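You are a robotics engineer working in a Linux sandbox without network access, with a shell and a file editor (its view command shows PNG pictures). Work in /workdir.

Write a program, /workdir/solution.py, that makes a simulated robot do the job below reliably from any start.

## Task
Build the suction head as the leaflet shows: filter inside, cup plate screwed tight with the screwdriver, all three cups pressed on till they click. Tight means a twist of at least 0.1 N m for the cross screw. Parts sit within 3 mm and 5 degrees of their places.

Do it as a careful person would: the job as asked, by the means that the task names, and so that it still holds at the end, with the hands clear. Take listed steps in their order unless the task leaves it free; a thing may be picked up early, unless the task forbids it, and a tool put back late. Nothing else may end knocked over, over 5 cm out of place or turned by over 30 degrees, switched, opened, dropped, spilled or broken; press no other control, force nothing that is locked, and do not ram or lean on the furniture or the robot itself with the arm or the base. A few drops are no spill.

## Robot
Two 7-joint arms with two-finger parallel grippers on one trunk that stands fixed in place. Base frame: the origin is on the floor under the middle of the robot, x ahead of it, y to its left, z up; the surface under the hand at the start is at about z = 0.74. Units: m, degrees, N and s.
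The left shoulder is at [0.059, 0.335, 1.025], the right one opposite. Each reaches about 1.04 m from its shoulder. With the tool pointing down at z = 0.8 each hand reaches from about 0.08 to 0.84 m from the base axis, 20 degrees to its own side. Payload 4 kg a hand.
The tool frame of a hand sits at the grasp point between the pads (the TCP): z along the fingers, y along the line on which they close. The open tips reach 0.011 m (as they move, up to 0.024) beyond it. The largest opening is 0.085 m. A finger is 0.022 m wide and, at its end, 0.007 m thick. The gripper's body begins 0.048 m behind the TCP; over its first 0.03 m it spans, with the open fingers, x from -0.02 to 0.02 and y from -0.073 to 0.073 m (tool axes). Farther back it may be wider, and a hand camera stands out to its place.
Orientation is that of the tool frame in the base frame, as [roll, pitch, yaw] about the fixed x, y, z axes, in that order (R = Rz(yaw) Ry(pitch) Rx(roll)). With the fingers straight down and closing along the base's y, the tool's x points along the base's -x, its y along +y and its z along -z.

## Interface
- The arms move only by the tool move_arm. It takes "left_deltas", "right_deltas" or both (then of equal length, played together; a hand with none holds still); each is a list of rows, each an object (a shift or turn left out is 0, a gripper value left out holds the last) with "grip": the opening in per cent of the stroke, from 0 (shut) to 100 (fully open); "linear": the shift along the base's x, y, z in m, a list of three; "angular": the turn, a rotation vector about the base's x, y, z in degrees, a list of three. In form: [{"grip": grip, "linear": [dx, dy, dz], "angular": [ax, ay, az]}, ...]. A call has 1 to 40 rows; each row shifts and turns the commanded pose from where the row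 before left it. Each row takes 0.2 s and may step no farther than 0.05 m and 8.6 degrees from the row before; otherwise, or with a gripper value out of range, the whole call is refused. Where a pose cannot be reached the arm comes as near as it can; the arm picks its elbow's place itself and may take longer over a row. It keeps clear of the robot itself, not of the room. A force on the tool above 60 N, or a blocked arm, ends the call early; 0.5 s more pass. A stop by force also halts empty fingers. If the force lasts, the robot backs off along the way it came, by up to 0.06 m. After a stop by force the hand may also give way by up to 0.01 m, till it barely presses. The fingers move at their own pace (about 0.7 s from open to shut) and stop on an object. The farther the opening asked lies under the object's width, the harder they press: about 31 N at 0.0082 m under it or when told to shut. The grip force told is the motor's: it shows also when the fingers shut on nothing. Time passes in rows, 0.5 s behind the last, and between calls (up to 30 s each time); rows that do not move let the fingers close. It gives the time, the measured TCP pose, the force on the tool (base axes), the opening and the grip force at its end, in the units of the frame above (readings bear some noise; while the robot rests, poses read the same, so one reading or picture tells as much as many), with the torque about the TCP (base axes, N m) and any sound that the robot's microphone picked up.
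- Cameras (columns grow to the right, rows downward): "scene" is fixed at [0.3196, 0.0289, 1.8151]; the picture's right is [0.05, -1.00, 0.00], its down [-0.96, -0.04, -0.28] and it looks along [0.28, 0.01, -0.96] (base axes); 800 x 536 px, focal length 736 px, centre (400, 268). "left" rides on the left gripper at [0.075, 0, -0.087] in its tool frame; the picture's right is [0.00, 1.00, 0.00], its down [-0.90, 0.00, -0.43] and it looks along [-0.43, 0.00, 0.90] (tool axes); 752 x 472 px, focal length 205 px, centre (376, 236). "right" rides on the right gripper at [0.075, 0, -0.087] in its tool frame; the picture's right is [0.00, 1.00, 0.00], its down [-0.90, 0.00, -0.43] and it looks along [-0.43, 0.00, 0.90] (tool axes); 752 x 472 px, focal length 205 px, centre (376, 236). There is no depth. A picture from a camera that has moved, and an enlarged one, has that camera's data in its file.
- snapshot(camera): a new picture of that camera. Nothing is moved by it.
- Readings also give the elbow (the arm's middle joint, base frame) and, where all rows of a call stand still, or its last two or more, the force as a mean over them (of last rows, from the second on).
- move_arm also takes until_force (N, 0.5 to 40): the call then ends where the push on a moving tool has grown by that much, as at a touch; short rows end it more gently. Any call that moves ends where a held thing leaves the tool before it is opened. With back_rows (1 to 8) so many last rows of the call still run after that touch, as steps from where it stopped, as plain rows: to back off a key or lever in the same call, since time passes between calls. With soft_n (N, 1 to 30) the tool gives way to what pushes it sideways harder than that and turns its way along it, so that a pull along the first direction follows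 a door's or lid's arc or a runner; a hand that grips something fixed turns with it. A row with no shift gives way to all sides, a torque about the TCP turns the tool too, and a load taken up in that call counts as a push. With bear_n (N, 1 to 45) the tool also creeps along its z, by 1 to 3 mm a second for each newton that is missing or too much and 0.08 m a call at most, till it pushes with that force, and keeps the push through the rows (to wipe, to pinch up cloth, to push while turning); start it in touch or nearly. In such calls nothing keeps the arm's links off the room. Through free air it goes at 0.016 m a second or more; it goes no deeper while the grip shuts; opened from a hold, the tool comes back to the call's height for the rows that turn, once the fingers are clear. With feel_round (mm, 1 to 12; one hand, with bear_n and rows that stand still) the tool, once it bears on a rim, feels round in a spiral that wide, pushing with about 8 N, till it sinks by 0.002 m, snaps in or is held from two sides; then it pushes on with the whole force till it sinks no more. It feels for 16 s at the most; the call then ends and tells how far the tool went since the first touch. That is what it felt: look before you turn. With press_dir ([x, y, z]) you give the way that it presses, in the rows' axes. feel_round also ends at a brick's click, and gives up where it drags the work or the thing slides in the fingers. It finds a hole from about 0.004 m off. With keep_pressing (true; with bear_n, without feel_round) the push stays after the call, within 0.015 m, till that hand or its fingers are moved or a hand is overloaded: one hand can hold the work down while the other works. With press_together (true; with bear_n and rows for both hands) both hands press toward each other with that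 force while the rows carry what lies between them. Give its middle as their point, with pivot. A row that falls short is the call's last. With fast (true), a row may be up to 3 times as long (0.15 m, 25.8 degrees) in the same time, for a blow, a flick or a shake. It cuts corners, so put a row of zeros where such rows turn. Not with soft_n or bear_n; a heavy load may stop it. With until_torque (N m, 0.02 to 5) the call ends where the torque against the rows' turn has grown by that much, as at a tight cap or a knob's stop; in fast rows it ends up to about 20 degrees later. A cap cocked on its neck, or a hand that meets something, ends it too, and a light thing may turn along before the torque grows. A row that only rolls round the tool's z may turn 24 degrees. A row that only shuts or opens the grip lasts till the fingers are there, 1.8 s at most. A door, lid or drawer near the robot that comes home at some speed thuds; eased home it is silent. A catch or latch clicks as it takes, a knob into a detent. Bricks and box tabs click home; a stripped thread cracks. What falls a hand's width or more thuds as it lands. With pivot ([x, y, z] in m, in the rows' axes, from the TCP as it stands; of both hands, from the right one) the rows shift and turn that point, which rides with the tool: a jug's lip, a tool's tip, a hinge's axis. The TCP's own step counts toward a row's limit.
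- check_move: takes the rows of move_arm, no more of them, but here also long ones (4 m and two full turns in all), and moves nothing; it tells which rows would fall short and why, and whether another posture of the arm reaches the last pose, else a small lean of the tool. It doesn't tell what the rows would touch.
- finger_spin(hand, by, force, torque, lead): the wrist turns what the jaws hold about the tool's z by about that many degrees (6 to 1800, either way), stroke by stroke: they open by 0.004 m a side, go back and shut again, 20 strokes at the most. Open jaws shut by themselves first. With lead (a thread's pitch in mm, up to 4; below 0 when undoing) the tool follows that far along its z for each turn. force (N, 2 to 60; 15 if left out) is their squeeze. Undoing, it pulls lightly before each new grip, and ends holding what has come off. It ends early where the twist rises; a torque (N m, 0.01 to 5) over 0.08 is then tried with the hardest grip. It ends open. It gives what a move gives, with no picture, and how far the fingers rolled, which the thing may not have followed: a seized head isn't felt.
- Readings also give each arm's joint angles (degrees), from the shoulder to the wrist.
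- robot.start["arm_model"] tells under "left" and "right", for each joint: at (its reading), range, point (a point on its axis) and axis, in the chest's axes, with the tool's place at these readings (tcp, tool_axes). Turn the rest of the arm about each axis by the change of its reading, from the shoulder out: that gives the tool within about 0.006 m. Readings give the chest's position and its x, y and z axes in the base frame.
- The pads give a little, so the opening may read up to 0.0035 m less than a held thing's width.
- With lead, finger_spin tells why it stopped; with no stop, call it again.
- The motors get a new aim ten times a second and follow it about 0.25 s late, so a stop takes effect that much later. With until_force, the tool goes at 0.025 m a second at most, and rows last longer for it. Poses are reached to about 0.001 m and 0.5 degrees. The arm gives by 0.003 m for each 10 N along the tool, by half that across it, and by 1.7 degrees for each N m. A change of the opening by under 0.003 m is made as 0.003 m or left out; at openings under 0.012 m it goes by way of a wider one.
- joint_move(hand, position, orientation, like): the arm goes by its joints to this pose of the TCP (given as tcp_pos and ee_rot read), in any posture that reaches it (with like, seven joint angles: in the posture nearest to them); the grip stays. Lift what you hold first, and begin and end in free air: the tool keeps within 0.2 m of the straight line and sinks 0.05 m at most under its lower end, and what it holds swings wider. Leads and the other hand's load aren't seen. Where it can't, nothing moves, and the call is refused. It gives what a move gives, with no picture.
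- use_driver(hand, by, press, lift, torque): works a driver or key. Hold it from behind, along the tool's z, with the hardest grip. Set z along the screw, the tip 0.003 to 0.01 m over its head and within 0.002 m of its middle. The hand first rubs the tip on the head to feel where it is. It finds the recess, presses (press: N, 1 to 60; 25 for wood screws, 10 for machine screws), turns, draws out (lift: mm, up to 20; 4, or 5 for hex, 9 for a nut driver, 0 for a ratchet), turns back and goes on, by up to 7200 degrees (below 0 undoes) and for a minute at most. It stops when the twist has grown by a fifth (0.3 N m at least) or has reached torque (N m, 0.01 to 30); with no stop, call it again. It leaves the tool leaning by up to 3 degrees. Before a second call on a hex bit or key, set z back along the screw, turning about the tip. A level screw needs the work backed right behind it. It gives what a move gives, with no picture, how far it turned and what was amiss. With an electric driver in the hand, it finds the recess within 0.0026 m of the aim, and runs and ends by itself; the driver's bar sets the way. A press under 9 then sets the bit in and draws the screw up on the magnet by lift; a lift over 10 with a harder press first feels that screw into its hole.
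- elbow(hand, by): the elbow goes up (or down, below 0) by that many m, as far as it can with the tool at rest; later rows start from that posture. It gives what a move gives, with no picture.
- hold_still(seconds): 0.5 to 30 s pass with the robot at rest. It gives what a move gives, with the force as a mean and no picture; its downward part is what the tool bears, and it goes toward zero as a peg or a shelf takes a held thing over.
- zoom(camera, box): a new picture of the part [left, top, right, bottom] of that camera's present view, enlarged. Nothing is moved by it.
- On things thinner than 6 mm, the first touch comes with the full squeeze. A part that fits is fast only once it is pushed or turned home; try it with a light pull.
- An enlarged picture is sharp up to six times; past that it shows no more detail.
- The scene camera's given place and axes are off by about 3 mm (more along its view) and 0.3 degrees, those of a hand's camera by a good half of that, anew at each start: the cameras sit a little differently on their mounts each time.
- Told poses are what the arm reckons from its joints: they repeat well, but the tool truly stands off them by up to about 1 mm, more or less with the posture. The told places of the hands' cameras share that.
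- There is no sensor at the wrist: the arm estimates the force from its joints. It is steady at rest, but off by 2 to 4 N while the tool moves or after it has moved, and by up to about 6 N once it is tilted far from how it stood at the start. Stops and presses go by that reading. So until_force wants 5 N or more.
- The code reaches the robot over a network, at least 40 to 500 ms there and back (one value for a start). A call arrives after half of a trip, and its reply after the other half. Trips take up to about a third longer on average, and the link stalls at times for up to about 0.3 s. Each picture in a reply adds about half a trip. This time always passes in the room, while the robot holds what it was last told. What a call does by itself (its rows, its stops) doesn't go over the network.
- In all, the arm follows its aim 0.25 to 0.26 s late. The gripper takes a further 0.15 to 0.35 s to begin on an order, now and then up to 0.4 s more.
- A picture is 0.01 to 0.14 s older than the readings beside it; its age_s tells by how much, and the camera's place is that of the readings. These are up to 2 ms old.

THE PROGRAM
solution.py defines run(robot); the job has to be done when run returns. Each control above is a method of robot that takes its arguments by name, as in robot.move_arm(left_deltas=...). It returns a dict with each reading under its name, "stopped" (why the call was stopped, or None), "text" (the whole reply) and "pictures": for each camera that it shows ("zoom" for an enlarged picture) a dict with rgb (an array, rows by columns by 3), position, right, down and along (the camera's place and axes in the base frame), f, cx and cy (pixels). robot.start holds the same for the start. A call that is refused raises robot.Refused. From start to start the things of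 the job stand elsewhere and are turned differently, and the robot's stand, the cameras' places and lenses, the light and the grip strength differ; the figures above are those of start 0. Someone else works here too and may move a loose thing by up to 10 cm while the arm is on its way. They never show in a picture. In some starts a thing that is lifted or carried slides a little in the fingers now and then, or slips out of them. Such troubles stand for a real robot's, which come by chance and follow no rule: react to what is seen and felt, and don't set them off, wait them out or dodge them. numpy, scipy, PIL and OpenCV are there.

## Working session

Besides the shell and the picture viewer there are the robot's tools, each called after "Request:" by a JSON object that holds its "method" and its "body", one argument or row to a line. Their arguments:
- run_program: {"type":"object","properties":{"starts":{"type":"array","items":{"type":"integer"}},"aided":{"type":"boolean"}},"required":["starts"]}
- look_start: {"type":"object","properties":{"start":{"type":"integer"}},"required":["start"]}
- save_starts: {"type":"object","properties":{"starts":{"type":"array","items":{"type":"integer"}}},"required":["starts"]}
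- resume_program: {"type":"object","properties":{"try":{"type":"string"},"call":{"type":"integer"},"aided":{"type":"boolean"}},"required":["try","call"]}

Start 0 reads:
t: 0.0
left_tcp_pos: [0.4973, 0.2189, 1.0433]
left_ee_rot: [-180.0, 0.0, -180.0]
left_wrist_force: [0.0, 0.0, 0.0]
left_torque: [0.0, 0.0, 0.0]
left_opening: 0.0851
left_gripper_force: 0.1
left_joint angles: [-12.9, 25.4, -41.9, 81.3, 16.9, 79.8, 150.7]
left_elbow: [0.2299, 0.3759, 1.4069]
right_tcp_pos: [0.4967, -0.2199, 1.0199]
right_ee_rot: [179.9, 0.1, -180.0]
right_wrist_force: [0.0, 0.0, 0.0]
right_torque: [0.0, 0.0, 0.0]
right_opening: 0.0851
right_gripper_force: 0.1
right_joint angles: [-22.1, 32.2, -60.0, 84.4, 27.9, 79.4, 140.9]
right_elbow: [0.26, -0.4199, 1.3839]
chest position: [-0.0001, -0.0, 1.0247]
chest axes: [[1.0, 0.0, 0.0], [0.0, 1.0, 0.0], [0.0, 0.0, 1.0]]
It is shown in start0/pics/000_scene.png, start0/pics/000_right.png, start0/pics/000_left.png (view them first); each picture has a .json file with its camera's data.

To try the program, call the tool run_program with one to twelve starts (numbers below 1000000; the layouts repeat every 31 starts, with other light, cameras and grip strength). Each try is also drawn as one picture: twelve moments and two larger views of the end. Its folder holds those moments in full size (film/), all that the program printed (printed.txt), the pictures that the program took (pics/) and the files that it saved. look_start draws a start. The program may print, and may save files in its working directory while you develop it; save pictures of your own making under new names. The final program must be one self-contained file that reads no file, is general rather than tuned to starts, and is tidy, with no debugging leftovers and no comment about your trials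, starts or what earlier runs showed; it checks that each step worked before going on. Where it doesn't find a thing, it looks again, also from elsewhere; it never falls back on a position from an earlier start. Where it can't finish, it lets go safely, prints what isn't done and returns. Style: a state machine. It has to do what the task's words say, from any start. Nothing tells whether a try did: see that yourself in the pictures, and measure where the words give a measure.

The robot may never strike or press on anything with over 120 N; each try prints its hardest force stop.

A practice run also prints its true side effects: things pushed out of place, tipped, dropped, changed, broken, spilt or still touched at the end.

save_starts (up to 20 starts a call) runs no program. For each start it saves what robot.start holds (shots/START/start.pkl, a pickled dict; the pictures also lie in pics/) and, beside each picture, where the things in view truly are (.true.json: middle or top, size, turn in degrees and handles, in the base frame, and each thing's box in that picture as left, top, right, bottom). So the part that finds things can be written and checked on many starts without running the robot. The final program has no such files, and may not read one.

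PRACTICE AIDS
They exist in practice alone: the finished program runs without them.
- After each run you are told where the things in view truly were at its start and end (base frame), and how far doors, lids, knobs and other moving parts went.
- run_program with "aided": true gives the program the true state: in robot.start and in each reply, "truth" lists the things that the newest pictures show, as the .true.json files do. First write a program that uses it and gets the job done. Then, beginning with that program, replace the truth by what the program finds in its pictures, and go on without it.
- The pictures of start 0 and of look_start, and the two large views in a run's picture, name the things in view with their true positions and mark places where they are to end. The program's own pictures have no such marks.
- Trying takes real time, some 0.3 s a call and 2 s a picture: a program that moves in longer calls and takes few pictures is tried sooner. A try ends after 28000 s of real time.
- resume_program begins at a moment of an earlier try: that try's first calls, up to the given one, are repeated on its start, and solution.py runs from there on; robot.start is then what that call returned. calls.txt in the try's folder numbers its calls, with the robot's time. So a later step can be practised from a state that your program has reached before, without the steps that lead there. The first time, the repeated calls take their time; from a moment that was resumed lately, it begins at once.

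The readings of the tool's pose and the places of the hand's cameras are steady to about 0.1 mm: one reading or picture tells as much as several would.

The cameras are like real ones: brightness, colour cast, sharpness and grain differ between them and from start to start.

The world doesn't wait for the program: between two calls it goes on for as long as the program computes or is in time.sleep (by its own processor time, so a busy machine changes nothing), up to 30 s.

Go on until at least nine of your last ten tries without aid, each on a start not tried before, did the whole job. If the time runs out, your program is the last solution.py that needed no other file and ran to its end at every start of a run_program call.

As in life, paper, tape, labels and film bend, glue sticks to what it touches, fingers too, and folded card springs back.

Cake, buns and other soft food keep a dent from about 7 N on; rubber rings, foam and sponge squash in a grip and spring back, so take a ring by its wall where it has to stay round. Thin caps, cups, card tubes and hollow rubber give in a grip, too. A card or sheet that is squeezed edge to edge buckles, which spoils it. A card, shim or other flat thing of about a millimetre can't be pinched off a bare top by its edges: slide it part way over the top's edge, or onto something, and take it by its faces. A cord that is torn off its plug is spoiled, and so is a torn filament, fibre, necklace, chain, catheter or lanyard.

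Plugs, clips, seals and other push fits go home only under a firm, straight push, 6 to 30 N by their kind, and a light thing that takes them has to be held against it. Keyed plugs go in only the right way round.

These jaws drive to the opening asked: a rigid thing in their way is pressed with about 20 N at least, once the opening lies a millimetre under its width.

```bash
cd /workdir; ls -laR . | head -50; cat start0/pics/*.json; nproc; free -g; python3 -c "import cv2, scipy, numpy; print(cv2.__version__, scipy.__version__, numpy.__version__)"
```

```text
.:
total 16
drwxr-xr-x  4 agent agent 4096 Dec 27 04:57 .
drwxr-xr-x 22 root  root  4096 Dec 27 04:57 ..
drwxr-xr-x  2 agent agent 4096 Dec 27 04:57 pics
drwxr-xr-x  3 agent agent 4096 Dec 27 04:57 start0

./pics:
total 8
drwxr-xr-x 2 agent agent 4096 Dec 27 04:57 .
drwxr-xr-x 4 agent agent 4096 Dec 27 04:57 ..

./start0:
total 12
drwxr-xr-x 3 agent agent 4096 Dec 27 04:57 .
drwxr-xr-x 4 agent agent 4096 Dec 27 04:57 ..
drwxr-xr-x 2 agent agent 4096 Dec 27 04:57 pics

./start0/pics:
total 1404
drwxr-xr-x 2 agent agent   4096 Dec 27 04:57 .
drwxr-xr-x 3 agent agent   4096 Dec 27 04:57 ..
-rw-r--r-- 1 agent agent    197 Jan  1  1970 000_left.json
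-rw-r--r-- 1 agent agent 393078 Jan  1  1970 000_left.png
-rw-r--r-- 1 agent agent    191 Jan  1  1970 000_right.json
-rw-r--r-- 1 agent agent 425796 Jan  1  1970 000_right.png
-rw-r--r-- 1 agent agent    196 Jan  1  1970 000_scene.json
-rw-r--r-- 1 agent agent 596597 Jan  1  1970 000_scene.png
{"position": [0.4221, 0.2189, 1.1305], "right": [0.0002, 1.0, -0.0002], "down": [0.9031, -0.0001, 0.4293], "along": [0.4293, -0.0002, -0.9031], "f": 204.7, "cx": 376.0, "cy": 236.0, "age_s": 0.089}{"position": [0.4213, -0.2193, 1.1071], "right": [-0.0008, 1.0, 0.0017], "down": [0.9023, 0.0, 0.431], "along": [0.431, 0.0018, -0.9023], "f": 204.7, "cx": 376.0, "cy": 236.0, "age_s": 0.082}{"position": [0.3196, 0.0289, 1.8151], "right": [0.0461, -0.9989, 0.0], "down": [-0.9584, -0.0442, -0.282], "along": [0.2817, 0.013, -0.9594], "f": 736.3, "cx": 400.0, "cy": 268.0, "age_s": 0.073}2
               total        used        free      shared  buff/cache   available
Mem:               3           0           3           0           0           3
Swap:              0           0           0
4.12.0 1.16.1 2.3.5
```

View /workdir/start0/pics/000_scene.png

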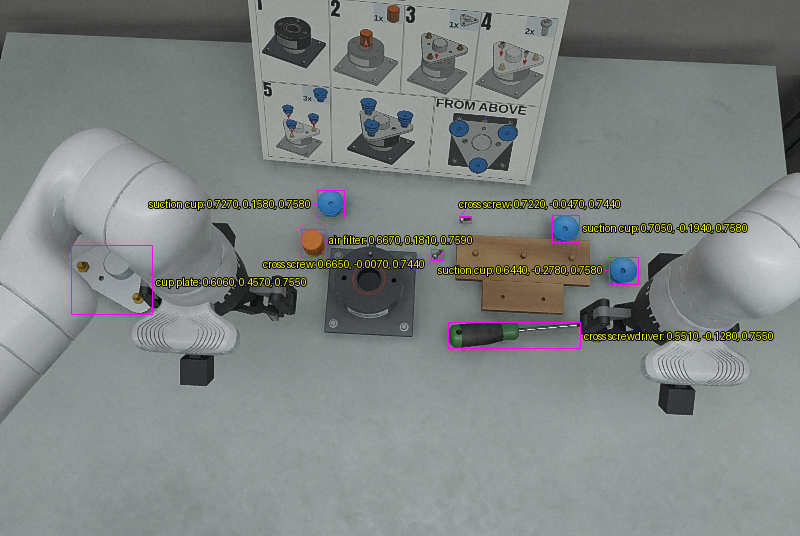

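View /workdir/start0/pics/000_right.png

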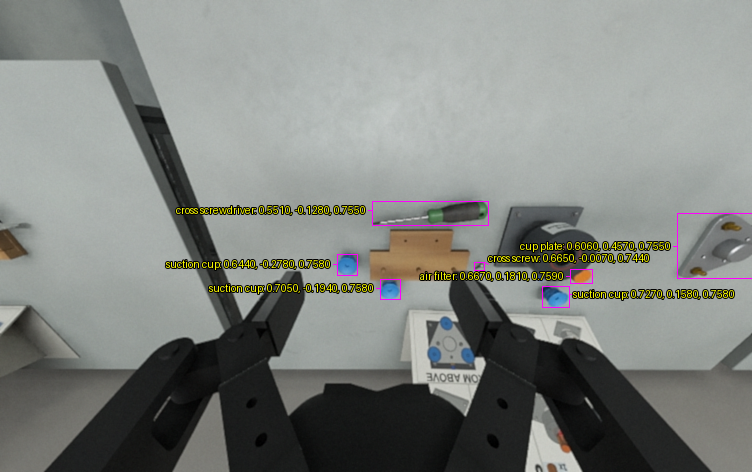

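View /workdir/start0/pics/000_left.png

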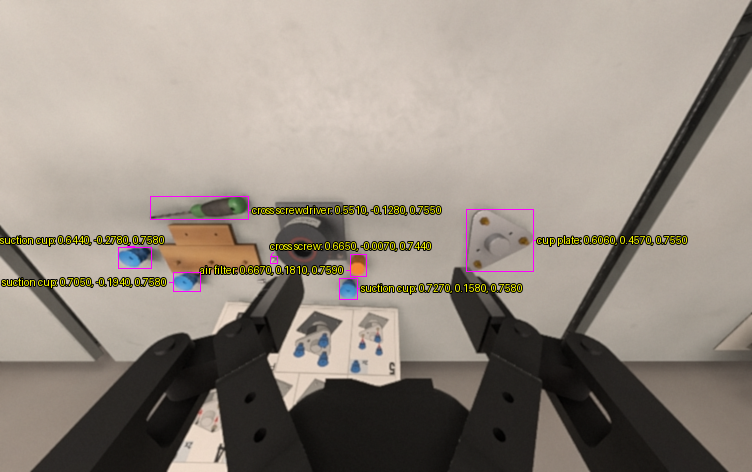

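Request:
{"method": "save_starts", "body": {
  "starts": [0,1,2,3,4,5,6,7,8,9,10,11,12,13,14,15]
}}

```text
shots/0: start.pkl, pics/000_scene.true.json, pics/000_right.true.json, pics/000_left.true.json
shots/1: start.pkl, pics/000_scene.true.json, pics/000_right.true.json, pics/000_left.true.json
shots/2: start.pkl, pics/000_scene.true.json, pics/000_right.true.json, pics/000_left.true.json
shots/3: start.pkl, pics/000_scene.true.json, pics/000_right.true.json, pics/000_left.true.json
shots/4: start.pkl, pics/000_scene.true.json, pics/000_right.true.json, pics/000_left.true.json
shots/5: start.pkl, pics/000_scene.true.json, pics/000_right.true.json, pics/000_left.true.json
shots/6: start.pkl, pics/000_scene.true.json, pics/000_right.true.json, pics/000_left.true.json
shots/7: start.pkl, pics/000_scene.true.json, pics/000_right.true.json, pics/000_left.true.json
shots/8: start.pkl, pics/000_scene.true.json, pics/000_right.true.json, pics/000_left.true.json
shots/9: start.pkl, pics/000_scene.true.json, pics/000_right.true.json, pics/000_left.true.json
shots/10: start.pkl, pics/000_scene.true.json, pics/000_right.true.json, pics/000_left.true.json
shots/11: start.pkl, pics/000_scene.true.json, pics/000_right.true.json, pics/000_left.true.json
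shots/12: start.pkl, pics/000_scene.true.json, pics/000_right.true.json, pics/000_left.true.json
shots/13: start.pkl, pics/000_scene.true.json, pics/000_right.true.json, pics/000_left.true.json
shots/14: start.pkl, pics/000_scene.true.json, pics/000_right.true.json, pics/000_left.true.json
shots/15: start.pkl, pics/000_scene.true.json, pics/000_right.true.json, pics/000_left.true.json
```

```bash
cd /workdir; ls -R shots/0; cat shots/0/pics/000_scene.true.json; echo; python3 -c "
import pickle
d=pickle.load(open('shots/0/start.pkl','rb'))
for k,v in d.items():
    if k=='pictures':
        for c,p in v.items(): print(c,{a:(b.shape if hasattr(b,'shape') and a=='rgb' else b) for a,b in p.items()})
    else: print(k,repr(v))
"
```

```text
shots/0:
pics
start.pkl

shots/0/pics:
000_left.json
000_left.png
000_left.true.json
000_right.json
000_right.png
000_right.true.json
000_scene.json
000_scene.png
000_scene.true.json
{"time_s": 0.0, "things": [{"name": "air filter", "centre": [0.667, 0.181, 0.759], "size": [0.032, 0.032, 0.038], "yaw": -29.0, "tilt": 0, "foot_top_z": [0.74, 0.778], "box": [301, 229, 325, 257]}, {"name": "cup plate", "centre": [0.606, 0.457, 0.755], "size": [0.143, 0.13, 0.03], "yaw": -56.0, "tilt": 0, "foot_top_z": [0.74, 0.77], "box": [71, 245, 152, 314]}, {"name": "cross screw", "centre": [0.722, -0.047, 0.744], "size": [0.011, 0.011, 0.018], "yaw": -29.0, "tilt": 78, "foot_top_z": [0.736, 0.753], "box": [459, 216, 471, 223]}, {"name": "cross screw", "centre": [0.665, -0.007, 0.744], "size": [0.011, 0.011, 0.018], "yaw": 11.0, "tilt": 78, "foot_top_z": [0.736, 0.753], "box": [431, 249, 443, 260]}, {"name": "suction cup", "centre": [0.644, -0.278, 0.758], "size": [0.04, 0.038, 0.036], "yaw": 31.0, "tilt": 0, "foot_top_z": [0.74, 0.776], "box": [609, 257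, 638, 284]}, {"name": "suction cup", "centre": [0.727, 0.158, 0.758], "size": [0.04, 0.038, 0.036], "yaw": 92.0, "tilt": 0, "foot_top_z": [0.74, 0.776], "box": [317, 190, 344, 217]}, {"name": "suction cup", "centre": [0.705, -0.194, 0.758], "size": [0.04, 0.038, 0.036], "yaw": -172.0, "tilt": 0, "foot_top_z": [0.74, 0.776], "box": [552, 215, 579, 242]}, {"name": "cross screwdriver", "centre": [0.551, -0.128, 0.755], "size": [0.204, 0.034, 0.031], "yaw": -81.0, "tilt": 0, "foot_top_z": [0.74, 0.771], "handles": [[0.542, -0.073, 0.755]], "box": [448, 322, 580, 348]}]}
stopped None
text 't: 0.0\nleft_tcp_pos: [0.4973, 0.2189, 1.0433]\nleft_ee_rot: [-180.0, 0.0, -180.0]\nleft_wrist_force: [0.0, 0.0, 0.0]\nleft_torque: [0.0, 0.0, 0.0]\nleft_opening: 0.0851\nleft_gripper_force: 0.1\nleft_joint angles: [-12.9, 25.4, -41.9, 81.3, 16.9, 79.8, 150.7]\nleft_elbow: [0.2299, 0.3759, 1.4069]\nright_tcp_pos: [0.4967, -0.2199, 1.0199]\nright_ee_rot: [179.9, 0.1, -180.0]\nright_wrist_force: [0.0, 0.0, 0.0]\nright_torque: [0.0, 0.0, 0.0]\nright_opening: 0.0851\nright_gripper_force: 0.1\nright_joint angles: [-22.1, 32.2, -60.0, 84.4, 27.9, 79.4, 140.9]\nright_elbow: [0.26, -0.4199, 1.3839]\nchest position: [-0.0001, -0.0, 1.0247]\nchest axes: [[1.0, 0.0, 0.0], [0.0, 1.0, 0.0], [0.0, 0.0, 1.0]]'
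t 0.0
left_tcp_pos [0.4973, 0.2189, 1.0433]
left_ee_rot [-180.0, 0.0, -180.0]
left_wrist_force [0.0, 0.0, 0.0]
left_torque [0.0, 0.0, 0.0]
left_opening 0.0851
left_gripper_force 0.1
left_joint angles [-12.9, 25.4, -41.9, 81.3, 16.9, 79.8, 150.7]
left_elbow [0.2299, 0.3759, 1.4069]
right_tcp_pos [0.4967, -0.2199, 1.0199]
right_ee_rot [179.9, 0.1, -180.0]
right_wrist_force [0.0, 0.0, 0.0]
right_torque [0.0, 0.0, 0.0]
right_opening 0.0851
right_gripper_force 0.1
right_joint angles [-22.1, 32.2, -60.0, 84.4, 27.9, 79.4, 140.9]
right_elbow [0.26, -0.4199, 1.3839]
chest position [-0.0001, -0.0, 1.0247]
chest axes [[1.0, 0.0, 0.0], [0.0, 1.0, 0.0], [0.0, 0.0, 1.0]]
scene {'position': array([0.3196, 0.0289, 1.8151]), 'right': array([ 0.0461, -0.9989,  0.    ]), 'down': array([-0.9584, -0.0442, -0.282 ]), 'along': array([ 0.2817,  0.013 , -0.9594]), 'f': 736.3, 'cx': 400.0, 'cy': 268.0, 'age_s': 0.073, 'rgb': (536, 800, 3)}
right {'position': array([ 0.4213, -0.2193,  1.1071]), 'right': array([-8.0e-04,  1.0e+00,  1.7e-03]), 'down': array([0.9023, 0.    , 0.431 ]), 'along': array([ 0.431 ,  0.0018, -0.9023]), 'f': 204.7, 'cx': 376.0, 'cy': 236.0, 'age_s': 0.082, 'rgb': (472, 752, 3)}
left {'position': array([0.4221, 0.2189, 1.1305]), 'right': array([ 2.e-04,  1.e+00, -2.e-04]), 'down': array([ 9.031e-01, -1.000e-04,  4.293e-01]), 'along': array([ 4.293e-01, -2.000e-04, -9.031e-01]), 'f': 204.7, 'cx': 376.0, 'cy': 236.0, 'age_s': 0.089, 'rgb': (472, 752, 3)}
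arm_model {'left': {'at': [-12.88, 25.36, -41.93, 81.25, 16.86, 79.79, 150.75], 'range': [[-175.0, 175.0], [-126.0, 126.0], [-175.0, 175.0], [2.0, 145.0], [-175.0, 175.0], [-117.0, 117.0], [-175.0, 175.0]], 'point': [[0.06, 0.33, -0.1284], [0.0588, 0.3352, 0.0], [0.1452, 0.3615, 0.1901], [0.2304, 0.3761, 0.382], [0.4066, 0.2704, 0.3469], [0.4974, 0.2192, 0.3281], [0.4973, 0.219, 0.1606]], 'axis': [[0.0, 0.0, -1.0], [-0.2229, 0.9749, 0.0], [0.4175, 0.0954, 0.9036], [0.4228, 0.8599, -0.2862], [0.8585, -0.4812, -0.1775], [0.4888, 0.8724, -0.0007], [-0.0005, -0.0006, -1.0]], 'slides': [False, False, False, False, False, False, False], 'tcp': [0.4972, 0.2189, 0.0186], 'tool_axes': [[-1.0, 0.0002, 0.0005], [0.0002, 1.0, -0.0006], [-0.0005, -0.0006, -1.0]]}, 'right': {'at': [-22.06, 32.16, -59.98, 84.4, 27.94, 79.4, 140.91], 'range': [[-175.0, 175.0], [-126.0, 126.0], [-175.0, 175.0], [2.0, 145.0], [-175.0, 175.0], [-117.0, 117.0], [-175.0, 175.0]], 'point': [[0.06, -0.33, -0.1284], [0.058, -0.335, 0.0], [0.1594, -0.383, 0.1781], [0.26, -0.4203, 0.3591], [0.4158, -0.2862, 0.3241], [0.4965, -0.2204, 0.3047], [0.4966, -0.22, 0.1373]], 'axis': [[0.0, 0.0, 1.0], [0.3757, 0.9268, 0.0], [-0.4933, 0.2, -0.8466], [-0.4913, 0.7391, 0.4609], [-0.7626, -0.6207, 0.1824], [-0.6312, 0.7756, 0.0002], [-0.0011, -0.0012, 1.0]], 'slides': [False, False, False, False, False, False, False], 'tcp': [0.4967, -0.2198, -0.0048], 'tool_axes': [[-1.0, -0.0008, -0.0011], [-0.0008, 1.0, 0.0012], [0.0011, 0.0012, -1.0]]}}
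```

Request:
{"method": "save_starts", "body": {
  "starts": [16,17,18,19,20]
}}

```text
shots/16: start.pkl, pics/000_scene.true.json, pics/000_right.true.json, pics/000_left.true.json
shots/17: start.pkl, pics/000_scene.true.json, pics/000_right.true.json, pics/000_left.true.json
shots/18: start.pkl, pics/000_scene.true.json, pics/000_right.true.json, pics/000_left.true.json
shots/19: start.pkl, pics/000_scene.true.json, pics/000_right.true.json, pics/000_left.true.json
shots/20: start.pkl, pics/000_scene.true.json, pics/000_right.true.json, pics/000_left.true.json
```

```bash
cd /workdir; mkdir -p v; python3 -c "
import cv2,numpy as np
for k in range(3):
    ims=[cv2.imread(f'shots/{i}/pics/000_scene.png') for i in range(1+k*6,7+k*6)]
    ims=[cv2.putText(im.copy(),str(1+k*6+i),(10,30),0,1,(0,0,255),2) for i,im in enumerate(ims)]
    cv2.imwrite(f'v/m{k}.png',np.vstack([np.hstack(ims[j:j+2]) for j in (0,2,4)]))
"
python3 -c "
import json
for i in range(21):
    d={}
    print('start',i)
    seen=[]
    for c in ('scene','left','right'):
        for t in json.load(open(f'shots/{i}/pics/000_{c}.true.json'))['things']:
            key=(t['name'],tuple(t['centre']))
            if key not in seen:
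                seen.append(key)
                if i<8 or t['name'] in('cup plate','cross screwdriver'): print('  ',t['name'],t['centre'],t['size'],t['yaw'],t['tilt'],t.get('handles',''))
"
```

```text
start 0
   air filter [0.667, 0.181, 0.759] [0.032, 0.032, 0.038] -29.0 0 
   cup plate [0.606, 0.457, 0.755] [0.143, 0.13, 0.03] -56.0 0 
   cross screw [0.722, -0.047, 0.744] [0.011, 0.011, 0.018] -29.0 78 
   cross screw [0.665, -0.007, 0.744] [0.011, 0.011, 0.018] 11.0 78 
   suction cup [0.644, -0.278, 0.758] [0.04, 0.038, 0.036] 31.0 0 
   suction cup [0.727, 0.158, 0.758] [0.04, 0.038, 0.036] 92.0 0 
   suction cup [0.705, -0.194, 0.758] [0.04, 0.038, 0.036] -172.0 0 
   cross screwdriver [0.551, -0.128, 0.755] [0.204, 0.034, 0.031] -81.0 0 [[0.542, -0.073, 0.755]]
start 1
   air filter [0.511, 0.243, 0.759] [0.032, 0.032, 0.038] -11.0 0 
   cup plate [0.561, 0.505, 0.755] [0.143, 0.13, 0.03] 178.0 0 
   cross screw [0.634, 0.25, 0.744] [0.011, 0.011, 0.018] -30.0 78 
   cross screw [0.911, -0.092, 0.744] [0.011, 0.011, 0.018] 107.0 78 
   suction cup [0.729, 0.111, 0.758] [0.04, 0.038, 0.036] -76.0 0 
   suction cup [0.771, 0.047, 0.758] [0.04, 0.038, 0.036] -75.0 0 
   suction cup [0.575, 0.045, 0.758] [0.04, 0.038, 0.036] 27.0 0 
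   cross screwdriver [0.483, -0.015, 0.755] [0.204, 0.034, 0.031] -84.0 0 [[0.476, 0.041, 0.755]]
start 2
   air filter [0.743, 0.203, 0.759] [0.032, 0.032, 0.038] -152.0 0 
   cup plate [0.496, 0.133, 0.755] [0.143, 0.13, 0.03] 95.0 0 
   cross screw [0.69, 0.14, 0.744] [0.011, 0.011, 0.018] -111.0 78 
   cross screw [0.647, -0.328, 0.744] [0.011, 0.011, 0.018] -75.0 78 
   suction cup [0.753, 0.137, 0.758] [0.04, 0.038, 0.036] -82.0 0 
   suction cup [0.477, -0.003, 0.758] [0.04, 0.038, 0.036] -123.0 0 
   suction cup [0.707, -0.287, 0.758] [0.04, 0.038, 0.036] -116.0 0 
   cross screwdriver [0.525, -0.177, 0.755] [0.204, 0.034, 0.031] -66.0 0 [[0.502, -0.126, 0.755]]
start 3
   air filter [0.772, 0.293, 0.759] [0.032, 0.032, 0.038] 48.0 0 
   cup plate [0.627, 0.445, 0.755] [0.143, 0.13, 0.03] 131.0 0 
   cross screw [0.758, -0.255, 0.744] [0.011, 0.011, 0.018] -113.0 78 
   cross screw [0.674, 0.021, 0.744] [0.011, 0.011, 0.018] 75.0 78 
   suction cup [0.655, -0.232, 0.758] [0.04, 0.038, 0.036] -112.0 0 
   suction cup [0.498, 0.16, 0.758] [0.04, 0.038, 0.036] -53.0 0 
   suction cup [0.772, -0.203, 0.758] [0.04, 0.038, 0.036] 158.0 0 
   cross screwdriver [0.543, -0.02, 0.755] [0.204, 0.034, 0.031] -102.0 0 [[0.555, 0.035, 0.755]]
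start 4
   air filter [0.452, 0.198, 0.759] [0.032, 0.032, 0.038] -141.0 0 
   cup plate [0.706, 0.238, 0.755] [0.143, 0.13, 0.03] 77.0 0 
   cross screw [0.753, 0.072, 0.744] [0.011, 0.011, 0.018] -84.0 78 
   suction cup [0.677, 0.015, 0.758] [0.04, 0.038, 0.036] -9.0 0 
   suction cup [0.508, 0.056, 0.758] [0.04, 0.038, 0.036] -75.0 0 
   suction cup [0.733, -0.258, 0.758] [0.04, 0.038, 0.036] -21.0 0 
   cross screwdriver [0.466, -0.12, 0.755] [0.204, 0.034, 0.031] -123.0 0 [[0.497, -0.073, 0.755]]
start 5
   air filter [0.714, 0.265, 0.759] [0.032, 0.032, 0.038] -138.0 0 
   cup plate [0.684, 0.53, 0.755] [0.143, 0.13, 0.03] -91.0 0 
   cross screw [0.533, -0.074, 0.744] [0.011, 0.011, 0.018] 120.0 78 
   cross screw [0.733, 0.124, 0.744] [0.011, 0.011, 0.018] 154.0 78 
   suction cup [0.747, -0.019, 0.758] [0.04, 0.038, 0.036] -118.0 0 
   suction cup [0.677, 0.12, 0.758] [0.04, 0.038, 0.036] 30.0 0 
   suction cup [0.715, -0.132, 0.758] [0.04, 0.038, 0.036] -43.0 0 
   cross screwdriver [0.396, 0.013, 0.755] [0.204, 0.034, 0.031] -96.0 0 [[0.401, 0.069, 0.755]]
start 6
   air filter [0.584, 0.269, 0.759] [0.032, 0.032, 0.038] 113.0 0 
   cup plate [0.576, 0.437, 0.755] [0.143, 0.13, 0.03] -150.0 0 
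   cross screw [0.755, 0.054, 0.744] [0.011, 0.011, 0.018] 133.0 78 
   suction cup [0.636, -0.246, 0.758] [0.04, 0.038, 0.036] 116.0 0 
   suction cup [0.652, 0.25, 0.758] [0.04, 0.038, 0.036] -58.0 0 
   suction cup [0.594, 0.013, 0.758] [0.04, 0.038, 0.036] 21.0 0 
   cross screwdriver [0.487, -0.062, 0.755] [0.204, 0.034, 0.031] -59.0 0 [[0.458, -0.014, 0.755]]
start 7
   air filter [0.741, 0.11, 0.759] [0.032, 0.032, 0.038] -128.0 0 
   cup plate [0.663, 0.331, 0.755] [0.143, 0.13, 0.03] -134.0 0 
   cross screw [0.831, -0.282, 0.744] [0.011, 0.011, 0.018] -63.0 78 
   cross screw [0.768, -0.181, 0.744] [0.011, 0.011, 0.018] 140.0 78 
   suction cup [0.665, -0.038, 0.758] [0.04, 0.038, 0.036] -143.0 0 
   suction cup [0.676, -0.281, 0.758] [0.04, 0.038, 0.036] 154.0 0 
   suction cup [0.689, -0.167, 0.77] [0.04, 0.038, 0.036] -178.0 0 
   cross screwdriver [0.447, -0.095, 0.755] [0.204, 0.034, 0.031] -72.0 0 [[0.429, -0.041, 0.755]]
start 8
   cup plate [0.508, 0.306, 0.755] [0.143, 0.13, 0.03] -106.0 0 
   cross screwdriver [0.459, -0.272, 0.755] [0.204, 0.034, 0.031] -96.0 0 [[0.465, -0.216, 0.755]]
start 9
   cup plate [0.641, 0.266, 0.755] [0.143, 0.13, 0.03] 142.0 0 
   cross screwdriver [0.387, -0.095, 0.755] [0.204, 0.034, 0.031] -123.0 0 [[0.418, -0.047, 0.755]]
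start 10
   cup plate [0.578, 0.273, 0.755] [0.143, 0.13, 0.03] 20.0 0 
   cross screwdriver [0.467, -0.088, 0.755] [0.204, 0.034, 0.031] -110.0 0 [[0.486, -0.035, 0.755]]
start 11
   cup plate [0.585, 0.333, 0.755] [0.143, 0.13, 0.03] -112.0 0 
   cross screwdriver [0.466, -0.14, 0.755] [0.204, 0.034, 0.031] -112.0 0 [[0.488, -0.087, 0.755]]
start 12
   cup plate [0.675, 0.402, 0.755] [0.143, 0.13, 0.03] -58.0 0 
   cross screwdriver [0.402, -0.06, 0.755] [0.204, 0.034, 0.031] -57.0 0 [[0.371, -0.013, 0.755]]
start 13
   cup plate [0.727, 0.461, 0.755] [0.143, 0.13, 0.03] -16.0 0 
   cross screwdriver [0.518, -0.1, 0.755] [0.204, 0.034, 0.031] -87.0 0 [[0.515, -0.043, 0.755]]
start 14
   cup plate [0.519, 0.444, 0.755] [0.143, 0.13, 0.03] 173.0 0 
   cross screwdriver [0.436, -0.105, 0.755] [0.204, 0.034, 0.031] -82.0 0 [[0.427, -0.049, 0.755]]
start 15
   cup plate [0.558, 0.292, 0.755] [0.143, 0.13, 0.03] 120.0 0 
   cross screwdriver [0.531, -0.22, 0.755] [0.204, 0.034, 0.031] -74.0 0 [[0.515, -0.165, 0.755]]
start 16
   cup plate [0.529, 0.364, 0.755] [0.143, 0.13, 0.03] -164.0 0 
start 17
   cup plate [0.721, 0.413, 0.755] [0.143, 0.13, 0.03] 39.0 0 
   cross screwdriver [0.474, -0.157, 0.755] [0.204, 0.034, 0.031] -120.0 0 [[0.503, -0.108, 0.755]]
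start 18
   cup plate [0.56, 0.329, 0.755] [0.143, 0.13, 0.03] 105.0 0 
   cross screwdriver [0.396, -0.035, 0.755] [0.204, 0.034, 0.031] -73.0 0 [[0.379, 0.02, 0.755]]
start 19
   cup plate [0.439, 0.336, 0.755] [0.143, 0.13, 0.03] 165.0 0 
   cross screwdriver [0.401, 0.064, 0.755] [0.204, 0.034, 0.031] -104.0 0 [[0.414, 0.119, 0.755]]
start 20
   cup plate [0.71, 0.393, 0.755] [0.143, 0.13, 0.03] -93.0 0 
   cross screwdriver [0.505, -0.16, 0.755] [0.204, 0.034, 0.031] -90.0 0 [[0.506, -0.104, 0.755]]
```

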